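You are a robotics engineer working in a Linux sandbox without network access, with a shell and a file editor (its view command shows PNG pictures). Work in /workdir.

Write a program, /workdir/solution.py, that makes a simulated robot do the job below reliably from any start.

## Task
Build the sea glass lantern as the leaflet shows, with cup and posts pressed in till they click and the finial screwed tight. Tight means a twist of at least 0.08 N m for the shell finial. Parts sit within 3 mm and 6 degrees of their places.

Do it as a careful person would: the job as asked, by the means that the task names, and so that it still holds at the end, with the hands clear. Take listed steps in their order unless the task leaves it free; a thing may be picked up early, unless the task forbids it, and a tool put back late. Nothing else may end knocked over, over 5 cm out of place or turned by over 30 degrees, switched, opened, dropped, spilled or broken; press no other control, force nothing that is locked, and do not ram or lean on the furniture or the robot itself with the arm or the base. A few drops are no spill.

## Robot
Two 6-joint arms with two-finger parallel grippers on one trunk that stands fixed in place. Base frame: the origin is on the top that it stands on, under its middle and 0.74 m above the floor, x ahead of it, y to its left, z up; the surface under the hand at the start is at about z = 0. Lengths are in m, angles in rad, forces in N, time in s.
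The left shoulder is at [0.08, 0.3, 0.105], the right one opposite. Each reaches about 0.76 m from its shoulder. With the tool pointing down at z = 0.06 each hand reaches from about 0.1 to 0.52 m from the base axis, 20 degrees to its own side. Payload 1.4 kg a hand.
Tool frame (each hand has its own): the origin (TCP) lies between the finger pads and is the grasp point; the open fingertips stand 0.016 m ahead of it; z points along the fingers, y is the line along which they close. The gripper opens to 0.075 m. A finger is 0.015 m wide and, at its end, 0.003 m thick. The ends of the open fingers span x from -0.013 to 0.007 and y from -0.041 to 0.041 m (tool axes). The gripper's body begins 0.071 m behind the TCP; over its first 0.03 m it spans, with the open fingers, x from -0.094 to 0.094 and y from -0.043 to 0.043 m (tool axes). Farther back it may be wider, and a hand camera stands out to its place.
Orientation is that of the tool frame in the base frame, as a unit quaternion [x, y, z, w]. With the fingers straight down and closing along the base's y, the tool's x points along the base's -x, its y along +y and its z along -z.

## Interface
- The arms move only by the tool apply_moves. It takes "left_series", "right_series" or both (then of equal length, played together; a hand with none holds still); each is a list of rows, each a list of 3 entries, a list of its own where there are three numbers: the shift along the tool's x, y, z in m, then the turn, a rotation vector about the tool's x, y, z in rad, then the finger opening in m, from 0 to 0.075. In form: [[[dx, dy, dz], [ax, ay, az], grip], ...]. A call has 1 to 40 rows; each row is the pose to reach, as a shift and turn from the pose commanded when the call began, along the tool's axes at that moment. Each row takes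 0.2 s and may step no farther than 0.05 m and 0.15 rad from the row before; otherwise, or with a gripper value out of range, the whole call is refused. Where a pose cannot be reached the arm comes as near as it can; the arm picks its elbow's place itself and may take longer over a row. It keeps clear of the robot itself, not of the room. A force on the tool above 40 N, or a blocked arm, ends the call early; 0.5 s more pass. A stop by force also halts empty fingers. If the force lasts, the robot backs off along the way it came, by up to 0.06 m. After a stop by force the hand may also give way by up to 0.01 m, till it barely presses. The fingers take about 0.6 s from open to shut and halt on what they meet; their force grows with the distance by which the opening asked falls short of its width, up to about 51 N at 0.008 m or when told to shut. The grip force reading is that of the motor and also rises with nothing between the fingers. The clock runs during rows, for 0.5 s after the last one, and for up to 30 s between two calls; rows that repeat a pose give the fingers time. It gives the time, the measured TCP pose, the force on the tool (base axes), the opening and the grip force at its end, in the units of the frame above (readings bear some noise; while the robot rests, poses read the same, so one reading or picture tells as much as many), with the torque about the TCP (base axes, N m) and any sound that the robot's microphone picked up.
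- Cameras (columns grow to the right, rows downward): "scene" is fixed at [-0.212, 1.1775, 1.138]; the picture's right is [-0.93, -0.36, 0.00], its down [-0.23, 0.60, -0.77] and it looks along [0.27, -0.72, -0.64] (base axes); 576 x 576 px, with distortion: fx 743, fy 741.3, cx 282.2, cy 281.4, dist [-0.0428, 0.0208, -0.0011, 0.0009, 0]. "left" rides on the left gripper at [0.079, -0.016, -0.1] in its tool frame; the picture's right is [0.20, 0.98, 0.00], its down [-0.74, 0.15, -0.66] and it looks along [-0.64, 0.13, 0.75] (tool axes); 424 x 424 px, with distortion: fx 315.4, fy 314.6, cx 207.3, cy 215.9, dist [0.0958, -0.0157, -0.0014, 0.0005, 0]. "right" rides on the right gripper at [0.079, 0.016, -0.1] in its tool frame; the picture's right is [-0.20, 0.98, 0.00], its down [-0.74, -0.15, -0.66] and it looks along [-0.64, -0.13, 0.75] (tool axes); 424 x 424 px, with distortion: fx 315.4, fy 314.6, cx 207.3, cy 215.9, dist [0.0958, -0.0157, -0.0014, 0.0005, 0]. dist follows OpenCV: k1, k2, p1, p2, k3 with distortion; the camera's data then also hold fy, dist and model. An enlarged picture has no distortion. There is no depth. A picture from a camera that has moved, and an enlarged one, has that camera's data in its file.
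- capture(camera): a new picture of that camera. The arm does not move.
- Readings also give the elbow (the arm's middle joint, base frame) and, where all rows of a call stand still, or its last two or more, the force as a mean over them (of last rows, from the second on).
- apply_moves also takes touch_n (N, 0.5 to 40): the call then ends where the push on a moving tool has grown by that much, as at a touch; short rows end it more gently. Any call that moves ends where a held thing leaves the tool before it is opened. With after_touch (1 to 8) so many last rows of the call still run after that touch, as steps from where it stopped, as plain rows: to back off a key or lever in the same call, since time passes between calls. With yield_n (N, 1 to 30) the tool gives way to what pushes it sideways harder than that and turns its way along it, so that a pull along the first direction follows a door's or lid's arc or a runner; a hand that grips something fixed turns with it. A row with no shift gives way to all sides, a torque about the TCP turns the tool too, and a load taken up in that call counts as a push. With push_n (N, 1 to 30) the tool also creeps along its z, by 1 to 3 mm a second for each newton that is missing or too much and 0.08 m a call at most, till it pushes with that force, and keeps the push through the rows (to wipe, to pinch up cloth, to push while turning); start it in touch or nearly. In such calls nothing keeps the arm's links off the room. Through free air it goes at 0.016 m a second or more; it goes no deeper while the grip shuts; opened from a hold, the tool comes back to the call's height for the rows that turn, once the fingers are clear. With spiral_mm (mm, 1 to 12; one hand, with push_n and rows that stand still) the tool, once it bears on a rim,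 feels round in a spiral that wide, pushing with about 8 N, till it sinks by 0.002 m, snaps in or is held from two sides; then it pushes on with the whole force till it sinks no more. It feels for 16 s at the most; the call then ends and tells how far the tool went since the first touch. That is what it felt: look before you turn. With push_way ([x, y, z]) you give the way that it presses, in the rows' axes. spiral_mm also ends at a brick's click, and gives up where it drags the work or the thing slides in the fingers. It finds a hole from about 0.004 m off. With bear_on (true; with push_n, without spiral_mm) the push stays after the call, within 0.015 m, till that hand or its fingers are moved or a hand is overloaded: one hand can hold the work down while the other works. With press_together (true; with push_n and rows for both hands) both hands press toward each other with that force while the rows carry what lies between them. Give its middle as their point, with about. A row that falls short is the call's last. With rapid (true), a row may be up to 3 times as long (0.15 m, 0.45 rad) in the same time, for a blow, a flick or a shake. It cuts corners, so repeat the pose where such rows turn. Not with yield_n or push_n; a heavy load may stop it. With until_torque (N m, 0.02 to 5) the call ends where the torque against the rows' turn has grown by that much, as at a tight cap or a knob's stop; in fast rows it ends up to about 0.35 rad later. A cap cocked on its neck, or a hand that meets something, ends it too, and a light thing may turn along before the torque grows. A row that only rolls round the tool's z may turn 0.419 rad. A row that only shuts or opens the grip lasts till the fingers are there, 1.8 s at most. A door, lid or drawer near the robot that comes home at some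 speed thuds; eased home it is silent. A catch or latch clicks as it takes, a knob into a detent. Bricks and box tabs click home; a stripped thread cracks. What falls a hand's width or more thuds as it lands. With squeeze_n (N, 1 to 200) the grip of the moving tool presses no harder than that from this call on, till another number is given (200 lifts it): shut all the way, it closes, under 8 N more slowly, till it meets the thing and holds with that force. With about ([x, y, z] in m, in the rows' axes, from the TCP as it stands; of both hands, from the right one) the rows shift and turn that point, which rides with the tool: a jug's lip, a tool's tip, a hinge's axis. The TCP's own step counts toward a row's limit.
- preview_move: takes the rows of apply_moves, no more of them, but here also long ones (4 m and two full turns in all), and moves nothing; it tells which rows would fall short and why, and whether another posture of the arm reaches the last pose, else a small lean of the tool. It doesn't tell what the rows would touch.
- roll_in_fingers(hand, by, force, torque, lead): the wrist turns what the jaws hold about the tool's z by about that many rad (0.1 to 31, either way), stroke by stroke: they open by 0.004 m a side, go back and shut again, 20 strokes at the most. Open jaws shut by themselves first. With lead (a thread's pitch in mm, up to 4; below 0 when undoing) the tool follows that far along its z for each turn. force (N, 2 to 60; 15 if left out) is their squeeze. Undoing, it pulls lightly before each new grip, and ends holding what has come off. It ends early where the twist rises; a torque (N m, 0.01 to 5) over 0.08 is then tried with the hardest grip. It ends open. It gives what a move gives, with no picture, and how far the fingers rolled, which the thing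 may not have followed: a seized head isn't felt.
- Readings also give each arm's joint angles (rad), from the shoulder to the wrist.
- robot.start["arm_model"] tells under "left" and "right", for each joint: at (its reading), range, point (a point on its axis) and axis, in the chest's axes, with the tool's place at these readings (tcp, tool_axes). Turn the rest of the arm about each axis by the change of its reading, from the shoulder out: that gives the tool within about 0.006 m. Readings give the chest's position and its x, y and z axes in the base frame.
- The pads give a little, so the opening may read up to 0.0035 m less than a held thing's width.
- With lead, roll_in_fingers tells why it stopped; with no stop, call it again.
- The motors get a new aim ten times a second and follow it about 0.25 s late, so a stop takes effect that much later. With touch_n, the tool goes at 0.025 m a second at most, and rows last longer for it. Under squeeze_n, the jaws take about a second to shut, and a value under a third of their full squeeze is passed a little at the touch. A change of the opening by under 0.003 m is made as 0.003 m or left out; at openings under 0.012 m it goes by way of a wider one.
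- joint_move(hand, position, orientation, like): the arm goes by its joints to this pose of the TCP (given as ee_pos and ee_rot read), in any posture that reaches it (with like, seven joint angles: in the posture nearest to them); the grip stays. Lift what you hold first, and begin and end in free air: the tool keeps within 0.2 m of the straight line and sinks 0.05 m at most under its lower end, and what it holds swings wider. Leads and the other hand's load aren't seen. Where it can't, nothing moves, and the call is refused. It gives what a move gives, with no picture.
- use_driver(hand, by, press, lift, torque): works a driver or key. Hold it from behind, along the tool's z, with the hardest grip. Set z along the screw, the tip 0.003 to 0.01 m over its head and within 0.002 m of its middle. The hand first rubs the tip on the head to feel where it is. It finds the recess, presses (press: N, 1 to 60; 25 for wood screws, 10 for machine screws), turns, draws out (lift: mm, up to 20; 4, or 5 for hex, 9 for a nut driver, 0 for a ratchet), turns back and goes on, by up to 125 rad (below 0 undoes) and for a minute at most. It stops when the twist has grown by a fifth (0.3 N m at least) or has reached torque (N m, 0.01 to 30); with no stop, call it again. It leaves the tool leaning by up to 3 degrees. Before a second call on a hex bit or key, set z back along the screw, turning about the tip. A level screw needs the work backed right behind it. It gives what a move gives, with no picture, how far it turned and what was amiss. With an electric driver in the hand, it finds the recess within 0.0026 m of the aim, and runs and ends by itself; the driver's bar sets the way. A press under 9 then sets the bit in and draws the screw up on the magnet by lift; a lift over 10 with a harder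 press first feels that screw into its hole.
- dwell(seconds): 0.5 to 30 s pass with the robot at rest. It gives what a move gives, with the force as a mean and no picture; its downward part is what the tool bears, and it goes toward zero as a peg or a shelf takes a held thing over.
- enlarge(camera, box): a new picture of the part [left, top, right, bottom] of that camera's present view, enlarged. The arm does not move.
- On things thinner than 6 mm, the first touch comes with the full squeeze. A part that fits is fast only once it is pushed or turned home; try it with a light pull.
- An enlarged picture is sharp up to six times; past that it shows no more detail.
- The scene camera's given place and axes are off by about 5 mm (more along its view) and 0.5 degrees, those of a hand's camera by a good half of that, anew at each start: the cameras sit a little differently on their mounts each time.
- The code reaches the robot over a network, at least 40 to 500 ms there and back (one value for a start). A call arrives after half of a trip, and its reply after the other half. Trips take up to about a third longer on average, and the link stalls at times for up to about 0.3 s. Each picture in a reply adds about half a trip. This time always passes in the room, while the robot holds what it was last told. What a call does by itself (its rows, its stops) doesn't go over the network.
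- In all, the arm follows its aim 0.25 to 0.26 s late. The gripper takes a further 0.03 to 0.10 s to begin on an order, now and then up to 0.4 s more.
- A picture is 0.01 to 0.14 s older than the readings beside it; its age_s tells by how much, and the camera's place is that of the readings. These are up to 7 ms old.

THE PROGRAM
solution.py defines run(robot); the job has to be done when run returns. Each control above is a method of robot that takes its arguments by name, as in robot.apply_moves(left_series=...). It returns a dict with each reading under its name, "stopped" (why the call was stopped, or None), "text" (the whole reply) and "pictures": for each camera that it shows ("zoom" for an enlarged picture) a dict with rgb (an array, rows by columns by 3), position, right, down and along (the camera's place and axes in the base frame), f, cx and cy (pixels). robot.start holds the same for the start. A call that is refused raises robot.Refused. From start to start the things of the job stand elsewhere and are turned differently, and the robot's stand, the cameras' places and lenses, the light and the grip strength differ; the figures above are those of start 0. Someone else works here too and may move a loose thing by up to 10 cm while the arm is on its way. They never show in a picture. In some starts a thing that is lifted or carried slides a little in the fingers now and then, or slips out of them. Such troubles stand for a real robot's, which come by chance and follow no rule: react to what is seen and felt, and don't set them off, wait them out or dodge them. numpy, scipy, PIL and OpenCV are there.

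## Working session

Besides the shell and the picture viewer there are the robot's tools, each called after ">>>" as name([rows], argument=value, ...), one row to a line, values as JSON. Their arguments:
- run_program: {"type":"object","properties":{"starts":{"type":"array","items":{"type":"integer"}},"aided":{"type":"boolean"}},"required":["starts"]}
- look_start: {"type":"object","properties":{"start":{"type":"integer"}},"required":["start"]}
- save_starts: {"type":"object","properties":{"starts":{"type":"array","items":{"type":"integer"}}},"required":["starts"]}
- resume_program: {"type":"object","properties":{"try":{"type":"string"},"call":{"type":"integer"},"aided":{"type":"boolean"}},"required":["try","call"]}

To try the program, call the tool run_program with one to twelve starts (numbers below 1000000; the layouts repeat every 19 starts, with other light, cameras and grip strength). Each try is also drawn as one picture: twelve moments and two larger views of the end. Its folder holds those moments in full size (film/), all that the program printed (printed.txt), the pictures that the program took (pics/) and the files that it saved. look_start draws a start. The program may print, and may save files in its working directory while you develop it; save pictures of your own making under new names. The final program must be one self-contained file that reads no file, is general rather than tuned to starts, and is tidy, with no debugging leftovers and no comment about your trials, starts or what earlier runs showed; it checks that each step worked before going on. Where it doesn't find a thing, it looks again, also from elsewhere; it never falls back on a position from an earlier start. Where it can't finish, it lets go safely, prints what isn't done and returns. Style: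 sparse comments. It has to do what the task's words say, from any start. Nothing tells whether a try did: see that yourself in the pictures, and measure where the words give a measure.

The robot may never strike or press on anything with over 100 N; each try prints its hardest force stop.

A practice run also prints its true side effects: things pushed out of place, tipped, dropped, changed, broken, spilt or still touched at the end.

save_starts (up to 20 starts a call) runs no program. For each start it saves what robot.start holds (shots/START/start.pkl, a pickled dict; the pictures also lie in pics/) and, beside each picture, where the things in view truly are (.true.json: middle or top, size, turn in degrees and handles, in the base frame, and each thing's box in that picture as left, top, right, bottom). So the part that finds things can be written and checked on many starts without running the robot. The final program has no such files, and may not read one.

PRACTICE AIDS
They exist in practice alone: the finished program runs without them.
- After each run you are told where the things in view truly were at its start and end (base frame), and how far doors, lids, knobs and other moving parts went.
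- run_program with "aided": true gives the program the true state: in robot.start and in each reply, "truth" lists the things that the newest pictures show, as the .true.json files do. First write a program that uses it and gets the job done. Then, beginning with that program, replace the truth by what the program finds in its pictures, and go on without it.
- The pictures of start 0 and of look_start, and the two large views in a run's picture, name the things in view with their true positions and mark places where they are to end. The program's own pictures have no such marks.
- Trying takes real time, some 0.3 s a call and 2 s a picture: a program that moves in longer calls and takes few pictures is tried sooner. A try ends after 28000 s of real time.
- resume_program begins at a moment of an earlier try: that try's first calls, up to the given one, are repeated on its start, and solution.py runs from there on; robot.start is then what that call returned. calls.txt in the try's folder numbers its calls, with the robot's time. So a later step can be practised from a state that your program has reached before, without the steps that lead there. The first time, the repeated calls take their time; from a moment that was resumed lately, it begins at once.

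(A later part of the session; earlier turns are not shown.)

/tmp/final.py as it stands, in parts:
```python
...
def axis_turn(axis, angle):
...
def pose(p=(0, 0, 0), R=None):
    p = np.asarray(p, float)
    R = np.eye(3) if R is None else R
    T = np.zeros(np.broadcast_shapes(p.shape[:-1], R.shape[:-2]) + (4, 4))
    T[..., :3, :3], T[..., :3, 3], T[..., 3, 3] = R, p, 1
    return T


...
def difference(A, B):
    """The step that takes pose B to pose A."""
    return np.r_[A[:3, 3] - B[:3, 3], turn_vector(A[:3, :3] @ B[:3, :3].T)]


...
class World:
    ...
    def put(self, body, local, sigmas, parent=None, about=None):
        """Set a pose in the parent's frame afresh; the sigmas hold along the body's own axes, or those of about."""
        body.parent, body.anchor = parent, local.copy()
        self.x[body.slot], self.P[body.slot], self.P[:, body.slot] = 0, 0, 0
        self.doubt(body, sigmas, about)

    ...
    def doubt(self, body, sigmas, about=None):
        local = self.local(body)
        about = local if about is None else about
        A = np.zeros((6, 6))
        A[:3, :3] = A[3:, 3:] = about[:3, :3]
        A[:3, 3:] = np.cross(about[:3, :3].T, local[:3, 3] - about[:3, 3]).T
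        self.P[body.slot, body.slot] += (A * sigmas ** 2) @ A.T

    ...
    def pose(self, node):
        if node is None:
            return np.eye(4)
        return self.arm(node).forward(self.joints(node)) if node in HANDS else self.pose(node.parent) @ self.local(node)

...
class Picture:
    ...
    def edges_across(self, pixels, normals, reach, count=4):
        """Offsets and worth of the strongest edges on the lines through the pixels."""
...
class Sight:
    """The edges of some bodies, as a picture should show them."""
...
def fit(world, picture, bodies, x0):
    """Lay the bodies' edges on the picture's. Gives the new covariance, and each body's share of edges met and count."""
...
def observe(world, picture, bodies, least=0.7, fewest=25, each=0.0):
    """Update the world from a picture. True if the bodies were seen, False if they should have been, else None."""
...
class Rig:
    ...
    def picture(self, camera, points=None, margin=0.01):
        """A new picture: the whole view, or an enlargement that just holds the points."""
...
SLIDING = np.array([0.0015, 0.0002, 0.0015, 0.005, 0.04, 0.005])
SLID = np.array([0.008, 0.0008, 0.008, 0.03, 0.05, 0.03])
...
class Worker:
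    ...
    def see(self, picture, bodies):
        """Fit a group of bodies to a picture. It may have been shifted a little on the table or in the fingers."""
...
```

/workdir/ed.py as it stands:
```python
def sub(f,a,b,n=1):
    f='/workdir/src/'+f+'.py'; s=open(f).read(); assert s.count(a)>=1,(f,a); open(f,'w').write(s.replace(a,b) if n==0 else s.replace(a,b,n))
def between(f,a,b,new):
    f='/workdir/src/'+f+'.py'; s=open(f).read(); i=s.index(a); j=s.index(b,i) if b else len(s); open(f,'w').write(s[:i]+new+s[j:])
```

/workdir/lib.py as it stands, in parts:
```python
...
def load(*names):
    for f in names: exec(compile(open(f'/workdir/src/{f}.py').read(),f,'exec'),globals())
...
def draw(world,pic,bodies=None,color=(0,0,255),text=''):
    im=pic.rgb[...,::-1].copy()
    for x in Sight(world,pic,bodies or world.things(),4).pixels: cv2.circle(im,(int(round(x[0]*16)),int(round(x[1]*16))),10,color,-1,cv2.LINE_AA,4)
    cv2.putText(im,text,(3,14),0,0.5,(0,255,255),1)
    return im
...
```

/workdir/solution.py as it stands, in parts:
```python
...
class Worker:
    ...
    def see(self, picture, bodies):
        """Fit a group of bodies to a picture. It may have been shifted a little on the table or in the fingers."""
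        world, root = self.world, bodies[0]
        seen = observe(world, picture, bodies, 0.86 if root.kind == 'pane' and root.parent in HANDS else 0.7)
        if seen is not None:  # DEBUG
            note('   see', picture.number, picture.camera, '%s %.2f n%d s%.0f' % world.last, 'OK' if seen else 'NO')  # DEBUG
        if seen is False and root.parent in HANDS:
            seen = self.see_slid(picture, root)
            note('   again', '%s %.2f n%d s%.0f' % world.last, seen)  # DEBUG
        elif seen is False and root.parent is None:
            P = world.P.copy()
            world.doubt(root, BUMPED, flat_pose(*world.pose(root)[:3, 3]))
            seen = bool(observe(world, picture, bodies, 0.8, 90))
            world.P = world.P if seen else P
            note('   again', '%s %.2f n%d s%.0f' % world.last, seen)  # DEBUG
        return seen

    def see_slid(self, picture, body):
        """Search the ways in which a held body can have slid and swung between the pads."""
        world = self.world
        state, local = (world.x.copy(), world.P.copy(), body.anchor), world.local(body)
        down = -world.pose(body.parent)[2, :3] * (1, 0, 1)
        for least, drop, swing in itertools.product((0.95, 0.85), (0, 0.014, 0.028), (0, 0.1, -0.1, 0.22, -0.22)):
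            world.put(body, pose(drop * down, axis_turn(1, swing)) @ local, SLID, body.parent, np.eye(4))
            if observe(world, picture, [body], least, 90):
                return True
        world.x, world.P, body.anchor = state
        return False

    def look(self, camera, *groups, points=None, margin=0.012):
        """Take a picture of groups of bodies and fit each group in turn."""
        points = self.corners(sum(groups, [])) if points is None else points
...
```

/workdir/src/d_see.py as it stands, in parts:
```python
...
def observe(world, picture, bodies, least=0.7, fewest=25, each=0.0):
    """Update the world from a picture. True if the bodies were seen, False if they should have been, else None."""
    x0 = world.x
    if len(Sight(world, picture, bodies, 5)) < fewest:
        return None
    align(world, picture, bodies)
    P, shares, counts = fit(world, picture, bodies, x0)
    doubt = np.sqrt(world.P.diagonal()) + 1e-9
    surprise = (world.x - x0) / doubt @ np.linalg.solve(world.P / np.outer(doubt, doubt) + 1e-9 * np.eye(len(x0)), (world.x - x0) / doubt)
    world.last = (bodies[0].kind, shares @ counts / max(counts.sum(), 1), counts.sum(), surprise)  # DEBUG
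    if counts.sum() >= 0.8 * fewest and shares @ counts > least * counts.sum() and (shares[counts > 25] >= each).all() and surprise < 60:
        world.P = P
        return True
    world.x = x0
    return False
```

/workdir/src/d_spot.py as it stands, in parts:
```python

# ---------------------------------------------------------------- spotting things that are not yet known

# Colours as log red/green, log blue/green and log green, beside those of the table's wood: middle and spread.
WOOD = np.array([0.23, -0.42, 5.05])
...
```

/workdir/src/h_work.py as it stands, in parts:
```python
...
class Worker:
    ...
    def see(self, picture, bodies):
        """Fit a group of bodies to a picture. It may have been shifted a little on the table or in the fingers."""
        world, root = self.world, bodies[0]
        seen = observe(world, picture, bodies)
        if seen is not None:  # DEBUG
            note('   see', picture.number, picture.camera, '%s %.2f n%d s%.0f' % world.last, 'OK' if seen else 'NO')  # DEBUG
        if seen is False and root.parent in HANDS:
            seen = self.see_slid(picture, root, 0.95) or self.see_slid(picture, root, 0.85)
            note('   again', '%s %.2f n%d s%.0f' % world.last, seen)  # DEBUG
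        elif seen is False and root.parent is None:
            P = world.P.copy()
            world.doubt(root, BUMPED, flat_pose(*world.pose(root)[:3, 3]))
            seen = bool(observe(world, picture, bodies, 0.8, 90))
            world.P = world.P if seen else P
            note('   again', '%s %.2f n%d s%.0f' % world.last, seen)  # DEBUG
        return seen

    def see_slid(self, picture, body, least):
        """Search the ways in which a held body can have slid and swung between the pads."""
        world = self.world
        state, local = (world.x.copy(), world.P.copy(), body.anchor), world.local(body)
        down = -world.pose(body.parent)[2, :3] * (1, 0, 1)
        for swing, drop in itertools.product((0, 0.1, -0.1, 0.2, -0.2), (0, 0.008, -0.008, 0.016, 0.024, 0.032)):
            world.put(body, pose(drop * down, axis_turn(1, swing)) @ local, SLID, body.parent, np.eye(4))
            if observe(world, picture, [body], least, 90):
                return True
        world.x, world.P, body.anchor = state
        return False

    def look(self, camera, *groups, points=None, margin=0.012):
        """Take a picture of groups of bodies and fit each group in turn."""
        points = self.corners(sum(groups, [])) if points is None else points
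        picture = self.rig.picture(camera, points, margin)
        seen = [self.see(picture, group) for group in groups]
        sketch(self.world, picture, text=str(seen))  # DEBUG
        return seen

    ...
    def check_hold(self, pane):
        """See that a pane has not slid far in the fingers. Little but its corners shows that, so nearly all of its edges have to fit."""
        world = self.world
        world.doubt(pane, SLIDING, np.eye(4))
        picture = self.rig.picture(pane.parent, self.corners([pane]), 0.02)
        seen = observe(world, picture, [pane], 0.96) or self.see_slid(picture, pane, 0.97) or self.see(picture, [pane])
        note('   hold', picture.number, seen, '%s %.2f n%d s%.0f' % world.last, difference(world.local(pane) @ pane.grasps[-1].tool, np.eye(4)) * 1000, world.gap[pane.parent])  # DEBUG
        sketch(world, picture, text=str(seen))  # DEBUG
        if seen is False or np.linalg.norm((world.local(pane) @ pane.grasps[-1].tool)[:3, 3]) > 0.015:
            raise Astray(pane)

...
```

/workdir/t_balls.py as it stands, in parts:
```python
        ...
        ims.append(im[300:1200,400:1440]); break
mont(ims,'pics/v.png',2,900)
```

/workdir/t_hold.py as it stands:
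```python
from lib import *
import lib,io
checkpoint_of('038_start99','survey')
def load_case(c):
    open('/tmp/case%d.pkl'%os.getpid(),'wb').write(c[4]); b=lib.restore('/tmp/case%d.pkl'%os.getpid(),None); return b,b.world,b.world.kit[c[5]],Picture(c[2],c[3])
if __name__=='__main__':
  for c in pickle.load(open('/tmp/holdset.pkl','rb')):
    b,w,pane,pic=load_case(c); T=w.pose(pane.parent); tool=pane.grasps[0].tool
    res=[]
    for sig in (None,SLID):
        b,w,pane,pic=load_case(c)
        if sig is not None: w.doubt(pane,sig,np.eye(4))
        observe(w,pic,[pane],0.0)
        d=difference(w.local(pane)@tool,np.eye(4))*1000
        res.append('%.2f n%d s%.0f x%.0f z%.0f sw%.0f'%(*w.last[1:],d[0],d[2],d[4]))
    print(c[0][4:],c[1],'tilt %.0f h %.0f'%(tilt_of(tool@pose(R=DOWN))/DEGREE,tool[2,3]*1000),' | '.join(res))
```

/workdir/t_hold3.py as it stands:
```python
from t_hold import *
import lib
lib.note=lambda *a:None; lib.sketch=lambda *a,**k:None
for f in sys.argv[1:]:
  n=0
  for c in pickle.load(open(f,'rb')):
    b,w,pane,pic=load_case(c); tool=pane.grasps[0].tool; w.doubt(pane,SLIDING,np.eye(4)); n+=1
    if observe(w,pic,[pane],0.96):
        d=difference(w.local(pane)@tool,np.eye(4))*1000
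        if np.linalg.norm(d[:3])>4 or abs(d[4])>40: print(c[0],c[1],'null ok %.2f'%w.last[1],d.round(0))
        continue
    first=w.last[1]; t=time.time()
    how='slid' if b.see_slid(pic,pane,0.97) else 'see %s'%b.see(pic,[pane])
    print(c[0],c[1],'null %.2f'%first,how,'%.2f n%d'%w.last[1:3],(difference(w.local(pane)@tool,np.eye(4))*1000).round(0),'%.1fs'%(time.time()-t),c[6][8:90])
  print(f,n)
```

```bash
cd /workdir && sed -i 's/^    b,w,pane,pic=load_case(c); tool/    b,w,pane,pic=load_case(c); pic.number=0; tool/' t_hold3.py && OMP_NUM_THREADS=1 python3 t_hold3.py /tmp/hovset.pkl
```

```text
029_start59 76 null 0.86 slid 0.98 n112 [  5.   0.  10.   2. -22.  -2.] 0.1s sight right [True, True] [  0.11  -0.31 120.82  -3.88   0.67   3.95] +-1.57
029_start59 83 null ok 0.97 [  4.   0.   4.   0. -75.  -4.]
029_start65 87 null 0.95 see True 0.95 n118 [-1. -0. -1. -3.  3.  4.] 1.7s sight right [True, True] [ -0.09  -0.16 126.2   -6.34   4.55  -7.6 ] +-1.43
029_start65 97 null 0.96 slid 0.97 n117 [-0. -0.  1. -2.  0.  1.] 0.1s sight right [True, True] [ -1.39  -2.87 128.28 -13.06   4.91  -5.14] +-1.51
029_start67 112 null ok 0.98 [  4.   0.   3.   0. -69.   3.]
029_start69 96 null 0.88 slid 0.98 n117 [  4.   0.   4.   1. -30.  -2.] 0.8s sight right [True, True] [ -1.04  -1.25 121.45  28.46  -0.97  -1.04] +-1.39
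029_start69 104 null 0.87 slid 0.97 n112 [   8.   -0.    9.   -4. -128.    2.] 0.8s sight right [True, True] [ -0.88  -1.24 126.4   21.02  24.5  -11.9 ] +-1.36
029_start70 109 null 0.92 see True 0.92 n129 [-1. -0.  1. -2. 11. -0.] 1.8s sight right [True, True] [  1.29  -3.35 125.75 -22.23  -5.6   -6.02] +-1.29
029_start70 119 null 0.94 see True 0.94 n121 [-3. -0. -0.  1.  9.  2.] 1.8s sight right [None, True] [  1.66  -2.54 126.93 -23.59  -3.93  -5.73] +-1.74
029_start71 223 null ok 0.98 [  3.   0.   3.  -0. -21.  -3.]
029_start72 108 null 0.93 see True 0.93 n127 [-1. -0. -0. -2. 11.  5.] 1.7s sight right [True, True] [  0.11  -2.99 125.98 -18.17   8.74  -5.32] +-1.48
032_start73 84 null 0.91 slid 0.97 n109 [  4.  -0.   6.   0. -32.  -1.] 0.1s sight right [True, True] [ -0.17  -0.42 121.94   6.24 -36.81   5.14] +-1.38
032_start73 105 null 0.94 see True 0.94 n126 [ 0. -0.  1.  1.  5.  2.] 1.8s sight right [True, True] [  0.07  -1.58 127.2  -12.74  -4.79  -8.91] +-1.31
032_start74 118 null ok 0.99 [  4.   0.   3.   0. -67.  -0.]
032_start76 108 null 0.95 see True 0.95 n134 [-2. -0. -1.  1.  1.  2.] 1.9s sight right [True, True] [  0.71  -1.66 128.8   -7.78  -3.    -2.91] +-1.15
032_start80 106 null 0.95 see True 0.95 n120 [-1. -0.  0. -3.  7.  3.] 1.7s sight right [True, True] [ -1.2   -0.64 124.99  -1.37  19.09   1.29] +-1.42
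032_start80 113 null 0.94 see True 0.94 n125 [-2. -0. -1. -2. 12.  3.] 1.7s sight right [True, True] [ -2.36  -0.15 126.56  -0.91  13.09   1.56] +-1.45
032_start81 135 null 0.96 see True 0.96 n121 [  2.  -0.   2.  -1. -42.   2.] 1.8s sight right [True, True] [ -0.15   0.63 122.92  13.13 -30.65  -5.28] +-1.52
032_start81 143 null 0.88 slid 0.99 n118 [ 9. -0. 17.  1.  5.  6.] 0.2s sight right [True, True] [  1.01  -9.15 122.62 -96.77 -10.51 -12.37] +-1.42
032_start84 84 null 0.94 see True 0.94 n120 [-1. -0.  1. -4. -0.  2.] 1.7s sight right [True, True] [  0.45  -0.59 126.77  -7.92  11.26 -10.54] +-1.39
032_start84 94 null 0.95 see True 0.95 n128 [ 1. -0. -0. -4. 15.  2.] 1.8s sight right [True, True] [ -1.5   -3.99 127.74 -16.28   6.23  -8.19] +-1.31
035_start85 113 null 0.96 slid 0.98 n122 [ 2. -0.  1.  1. 11.  4.] 0.1s sight right [True, True] [ -0.58  -4.21 125.25 -20.12   7.6   -3.36] +-1.30
035_start86 100 null 0.94 see True 0.94 n124 [-1. -0.  1. -3.  0.  3.] 1.6s sight right [True, True] [  0.37   0.14 125.8   -3.57   0.97 -10.13] +-1.45
035_start86 107 null 0.92 slid 0.97 n104 [  9.  -1.  14. -15.  81.  14.] 0.5s sight right [True, True] [ -0.28  -2.86 126.43 -24.49   0.13  -4.24] +-1.49
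035_start87 98 null 0.72 slid 1.00 n95 [ 15.  -0.  26.   3. -45.  -6.] 0.2s sight right [True, True] [  8.96  -0.96 128.08  -7.05 -15.84  -7.83] +-1.37
035_start87 108 null 0.74 slid 0.97 n103 [ 12.  -0.  25.   3. -26. -12.] 0.3s sight right [True, True] [  3.31   1.66 122.36  -8.94 -10.68 -12.78] +-1.65
035_start88 173 null 0.70 slid 1.00 n81 [  14.   -1.   31.   32. -138.  -10.] 0.4s sight right [True, True] [  2.32  -4.75 126.65 -11.6  -37.48 -23.85] +-1.50
035_start89 127 null 0.96 slid 0.97 n106 [ 5. -0.  8. -2. 11. -0.] 0.1s sight right [True, True] [  3.7   -1.83 128.34  -8.01  -1.15  -3.21] +-1.59
035_start90 88 null 0.95 slid 0.97 n120 [-1. -0.  1. -3. 19.  4.] 0.5s sight right [True, True] [  0.66  -3.68 127.13 -13.5    1.93  -4.51] +-1.33
035_start90 96 null 0.91 see True 0.91 n127 [-2. -0.  0. -3.  7.  1.] 1.8s sight right [True, True] [  0.97  -3.71 130.02 -15.1   -0.11   0.37] +-1.29
035_start91 101 null ok 0.98 [  4.  -0.   2.  -0. -60.   0.]
035_start91 118 null 0.95 see True 0.95 n129 [ 1. -0.  1. -0.  7.  3.] 1.8s sight right [True, True] [ -0.71  -2.18 127.09 -17.85   5.76  -3.72] +-1.33
035_start92 111 null 0.92 see True 0.92 n120 [ 0. -0.  1. -0. 19.  2.] 1.7s sight right [True, True] [  0.16  -2.9  125.29 -28.49  -5.18  -6.72] +-1.42
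035_start93 147 null ok 0.99 [-4.  0. -2.  2. -3.  1.]
035_start93 163 null 0.96 see True 0.96 n124 [ 0. -0.  0. -0. 16.  2.] 1.8s sight right [True, True] [ -0.7   -2.09 126.84 -16.3    6.69  -6.66] +-1.33
035_start94 101 null 0.95 slid 0.97 n108 [ 1. -1.  9. -8. 14.  3.] 1.1s sight right [True, True] [  0.74   0.94 125.28  33.78   4.6   -0.14] +-1.51
035_start95 97 null 0.94 slid 0.98 n127 [-3. -0.  2. -4. 26.  5.] 0.4s sight right [True, True] [ -1.17  -1.04 125.55  -4.83  13.11   0.78] +-1.45
035_start95 121 null 0.93 see True 0.93 n130 [  1.  -0.   1.   1. -57.   4.] 1.8s sight right [True, True] [ -0.82   2.86 124.89  43.06  20.57  -4.48] +-1.46
035_start96 95 null ok 0.98 [  4.   0.   4.   2. -90.  -1.]
035_start96 111 null 0.96 slid 0.98 n124 [-2. -0. -2. -1. -8. -1.] 0.2s sight right [True, True] [  0.84   0.08 127.84  -4.32   4.79  -1.78] +-1.29
038_start100 88 null ok 0.97 [  3.  -0.   3.   0. -77.   4.]
038_start101 110 null 0.96 slid 1.00 n136 [  5.  -0. -10.  -7.  23.   8.] 0.4s sight right [None, True] [  2.46  -0.28 140.99  -8.79  -5.94  -7.8 ] +-1.65
038_start101 141 null 0.95 slid 0.98 n123 [  2.  -0.   5.  -3. -19.  10.] 0.2s sight right [True, True] [  2.9    1.07 138.46  14.26 -37.8   -2.22] +-1.56
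038_start102 134 null 0.93 slid 0.99 n118 [  2.  -0.   5.  -1. -78.  -2.] 0.1s sight right [True, True] [  3.54   0.15 141.22  12.14 -61.35   2.49] +-1.34
038_start106 102 null 0.94 see True 0.94 n121 [-0. -0.  1.  0. -7.  1.] 1.8s sight right [True, True] [ -0.49  -2.96 142.42 -12.65   3.72  -5.44] +-1.45
038_start98 118 null 0.95 slid 0.98 n124 [ 0. -0.  1.  1.  4.  1.] 0.1s sight right [True, True] [  1.54  -0.23 142.26   2.64  -4.86  -2.76] +-1.44
038_start99 107 null 0.66 see False 0.60 n124 [0. 0. 0. 0. 0. 0.] 5.5s sight right [None, True] [ -0.89  -2.48 140.62  -5.48   2.7   -7.06] +-1.42
038_start99 128 null 0.96 slid 0.98 n125 [ 0. -0.  1. -1. -0. -0.] 0.1s sight right [True, True] [ -0.28  -0.21 143.46   0.45   1.04   0.98] +-1.57
/tmp/hovset.pkl 185
```

```bash
cd /workdir && cat > t_hold4.py <<'EOF'
from t_hold import *
ims=[]
want=[a.split(':') for a in sys.argv[1:]]
for c in pickle.load(open('/tmp/hovset.pkl','rb')):
    if [c[0][-2:],str(c[1])] in want:
        b,w,pane,pic=load_case(c); w.doubt(pane,SLIDING,np.eye(4))
        big=lambda im: cv2.resize(im[0:330,90:330],None,fx=1.8,fy=1.8,interpolation=cv2.INTER_CUBIC)
        a=big(pic.rgb[...,::-1]); observe(w,pic,[pane],0); n=big(draw(w,pic,[pane])); b.see_slid(pic,pane,0.97)
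        ims.append(np.hstack([a,n,big(draw(w,pic,[pane]))]))
        cv2.putText(ims[-1],'%s %d'%c[:2],(5,20),0,0.6,(0,255,255),2)
rows=[np.hstack(ims[i:i+2]) for i in range(0,len(ims),2)]
im=np.vstack(rows); cv2.imwrite('pics/v.png',cv2.resize(im,None,fx=0.75,fy=0.75,interpolation=cv2.INTER_AREA))
EOF
OMP_NUM_THREADS=1 python3 t_hold4.py 87:98 87:108 81:143 86:107 69:104 94:101
```

```text
(no output)
```

View /workdir/pics/v.png

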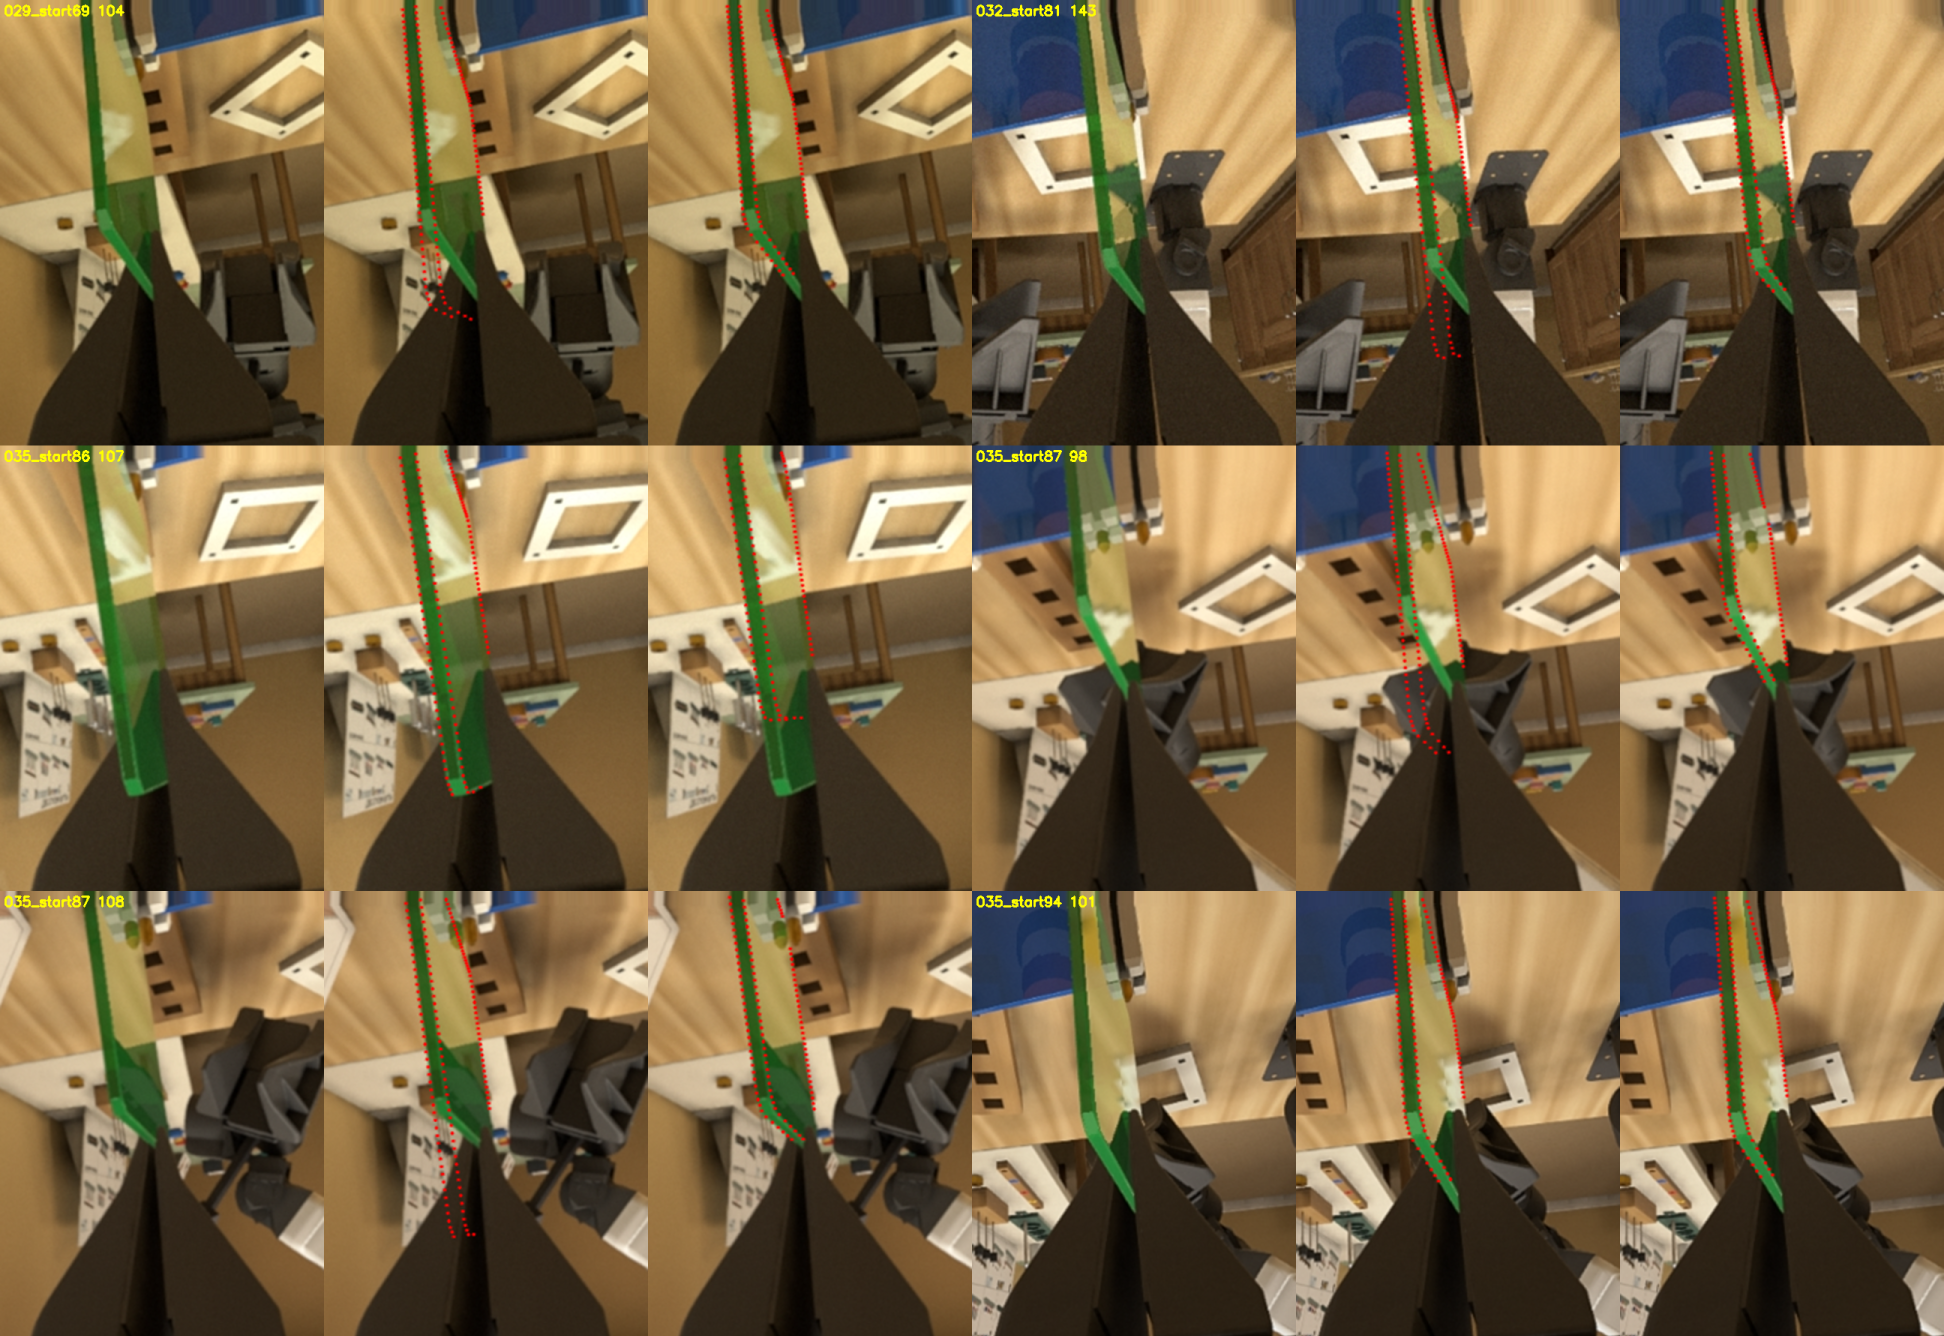

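```bash
cd /workdir && python3 - <<'EOF'
from ed import *
sub('d_see', '''

# ---------------------------------------------------------------- spotting''' if False else '''    world.x = x0
    return False
''', '''    world.x = x0
    return False


def evidence(world, picture, body):
    """The count of a body's edge points that lie on edges in the picture, less that of the others."""
    sight = Sight(world, picture, [body], 3)
    offsets, worth = picture.edges_across(sight.pixels, sight.normals, 4)
    return 2 * ((worth > 0.3) & (np.abs(offsets) < 2)).any(1).sum() - len(sight)
''')
sub('h_work', "seen = self.see_slid(picture, root, 0.95) or self.see_slid(picture, root, 0.85)", "seen = self.see_slid(picture, root)")
between('h_work', "    def see_slid(self, picture, body, least):", "    def look(self, camera", '''    def see_slid(self, picture, body):
        """Try the ways in which a held body can have slid and swung between the pads, and keep the best fit."""
        world = self.world
        x, P, local = world.x, world.P, world.local(body)
        down, fits = -world.pose(body.parent)[2, :3] * (1, 0, 1), [(-np.inf, x, P, body.anchor)]
        for swing, drop in itertools.product((0, 0.1, -0.1, 0.2, -0.2), (0, 0.008, -0.008, 0.016, 0.024, 0.032)):
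            world.x, world.P = x.copy(), P.copy()
            world.put(body, pose(drop * down, axis_turn(1, swing)) @ local, SLID, body.parent, np.eye(4))
            if observe(world, picture, [body], 0.85, 90):
                fits.append((evidence(world, picture, body) - 0.1 * len(fits), world.x, world.P, body.anchor))
        _, world.x, world.P, body.anchor = max(fits, key=lambda fit: fit[0])
        return len(fits) > 1

''')
sub('h_work', "or self.see_slid(picture, pane, 0.97) or self.see(picture, [pane])", "or self.see_slid(picture, pane) or observe(world, picture, [pane])")
EOF
cat > t_hold3.py <<'EOF'
from t_hold import *
import lib
lib.note=lambda *a:None; lib.sketch=lambda *a,**k:None
ims=[]
for f in sys.argv[1:]:
  for c in pickle.load(open(f,'rb')):
    b,w,pane,pic=load_case(c); pic.number=0; tool=pane.grasps[0].tool; w.doubt(pane,SLIDING,np.eye(4))
    if observe(w,pic,[pane],0.96): continue
    first=w.last[1]; t=time.time()
    how='slid' if b.see_slid(pic,pane) else 'see %s'%observe(w,pic,[pane])
    d=(difference(w.local(pane)@tool,np.eye(4))*1000).round(0)
    print(c[0],c[1],'null %.2f'%first,how,d,'%.1fs'%(time.time()-t))
    im=draw(w,pic,[pane]); im=cv2.resize(im[40:330,110:300] if 'dist' in c[3] else im[100:,80:300],(266,406),interpolation=cv2.INTER_CUBIC)
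    cv2.putText(im,'%s %d z%d s%d'%(c[0][9:],c[1],d[2],d[4]),(3,18),0,0.6,(0,255,255),2); ims.append(im)
ims+=[ims[0]*0]*(-len(ims)%9)
im=np.vstack([np.hstack(ims[i:i+9]) for i in range(0,len(ims),9)]); cv2.imwrite('pics/v.png',cv2.resize(im,None,fx=0.8,fy=0.8,interpolation=cv2.INTER_AREA))
EOF
OMP_NUM_THREADS=1 python3 t_hold3.py /tmp/holdset.pkl /tmp/hovset.pkl
```

```text
038_start101 107 null 0.91 slid [  8.   0.  14.  -7. -11.   9.] 1.9s
029_start59 76 null 0.86 slid [  5.   0.   9.   3. -50.  -5.] 1.6s
029_start65 87 null 0.95 slid [ -1.  -0.  -2.  -1. -20.   2.] 1.7s
029_start65 97 null 0.96 slid [  0.   0.   1.  -1. -13.  -1.] 1.7s
029_start69 96 null 0.88 slid [ 3. -0.  7. -4.  4. -0.] 1.7s
029_start69 104 null 0.87 slid [   8.   -0.    9.   -3. -136.    1.] 1.8s
029_start70 109 null 0.92 slid [ -1.   0.  -1.   0. -25.  -7.] 1.7s
029_start70 119 null 0.94 slid [-4. -0.  0. -1. 13.  1.] 1.7s
029_start72 108 null 0.93 slid [-2. -0.  1. -4. 30.  7.] 1.6s
032_start73 84 null 0.91 slid [   1.   -0.    3.   22. -155.  -30.] 1.7s
032_start73 105 null 0.94 slid [ 0. -0.  1.  1.  2.  1.] 1.7s
032_start76 108 null 0.95 slid [-2. -0. -1.  0.  1.  2.] 1.8s
032_start80 106 null 0.95 slid [ -0.   0.  -3.   2. -34.  -4.] 1.6s
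032_start80 113 null 0.94 slid [-3. -1.  2. -6. 39.  6.] 1.6s
032_start81 135 null 0.96 slid [  -3.    0.   -2.   19. -187.  -25.] 1.7s
032_start81 143 null 0.88 slid [ 9. -0. 17.  1.  5.  6.] 1.7s
032_start84 84 null 0.94 slid [-1. -0.  1. -4. -2.  2.] 1.6s
032_start84 94 null 0.95 slid [ 1. -0. -1. -3. -2.  3.] 1.8s
035_start85 113 null 0.96 slid [ 2. -0.  0.  2.  6.  4.] 1.7s
035_start86 100 null 0.94 slid [ -1.  -0.  -0.  -2. -21.  -2.] 1.5s
035_start86 107 null 0.92 slid [-3. -1.  3. -8. 40.  4.] 1.6s
035_start87 98 null 0.72 slid [ 15.   0.  24.   5. -80.  -7.] 1.7s
035_start87 108 null 0.74 slid [ 11.   0.  24.   5. -52. -14.] 1.7s
035_start88 173 null 0.70 slid [  14.   -0.   28.   33. -192.  -12.] 1.6s
035_start89 127 null 0.96 slid [ -3.   0.  -3.   2. -50.  -7.] 1.3s
035_start90 88 null 0.95 slid [-1. -0.  1. -3. 19.  4.] 1.7s
035_start90 96 null 0.91 slid [-2. -0.  2. -5. 17.  1.] 1.7s
035_start91 118 null 0.95 slid [ 1. -0.  2. -1. 11.  3.] 1.8s
035_start92 111 null 0.92 slid [-1. -0.  3. -2. 25.  1.] 1.5s
035_start93 163 null 0.96 slid [ 0. -0.  1. -1. 16.  2.] 1.7s
035_start94 101 null 0.95 slid [  2.   0.   2.   2. -55.  -2.] 1.4s
035_start95 97 null 0.94 slid [-2. -0.  1. -3. 15.  4.] 1.6s
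035_start95 121 null 0.93 slid [  1.  -0.   2.  -1. -46.   6.] 1.7s
035_start96 111 null 0.96 slid [ -2.  -0.  -2.  -0. -17.  -2.] 1.7s
038_start101 110 null 0.96 slid [  5.  -0. -10.  -7.  23.   8.] 1.8s
038_start101 141 null 0.95 slid [ 1. -0.  7. -7.  8. 10.] 1.8s
038_start102 134 null 0.93 slid [   3.   -0.    2.    2. -107.   -5.] 1.6s
038_start106 102 null 0.94 slid [ -2.   0.  -1.   6. -67. -12.] 1.6s
038_start98 118 null 0.95 slid [-0. -0.  2. -0. 17.  3.] 1.6s
038_start99 107 null 0.66 see False [0. 0. 0. 0. 0. 0.] 1.7s
038_start99 128 null 0.96 slid [ 0. -0.  1. -1. -0. -0.] 1.6s
```

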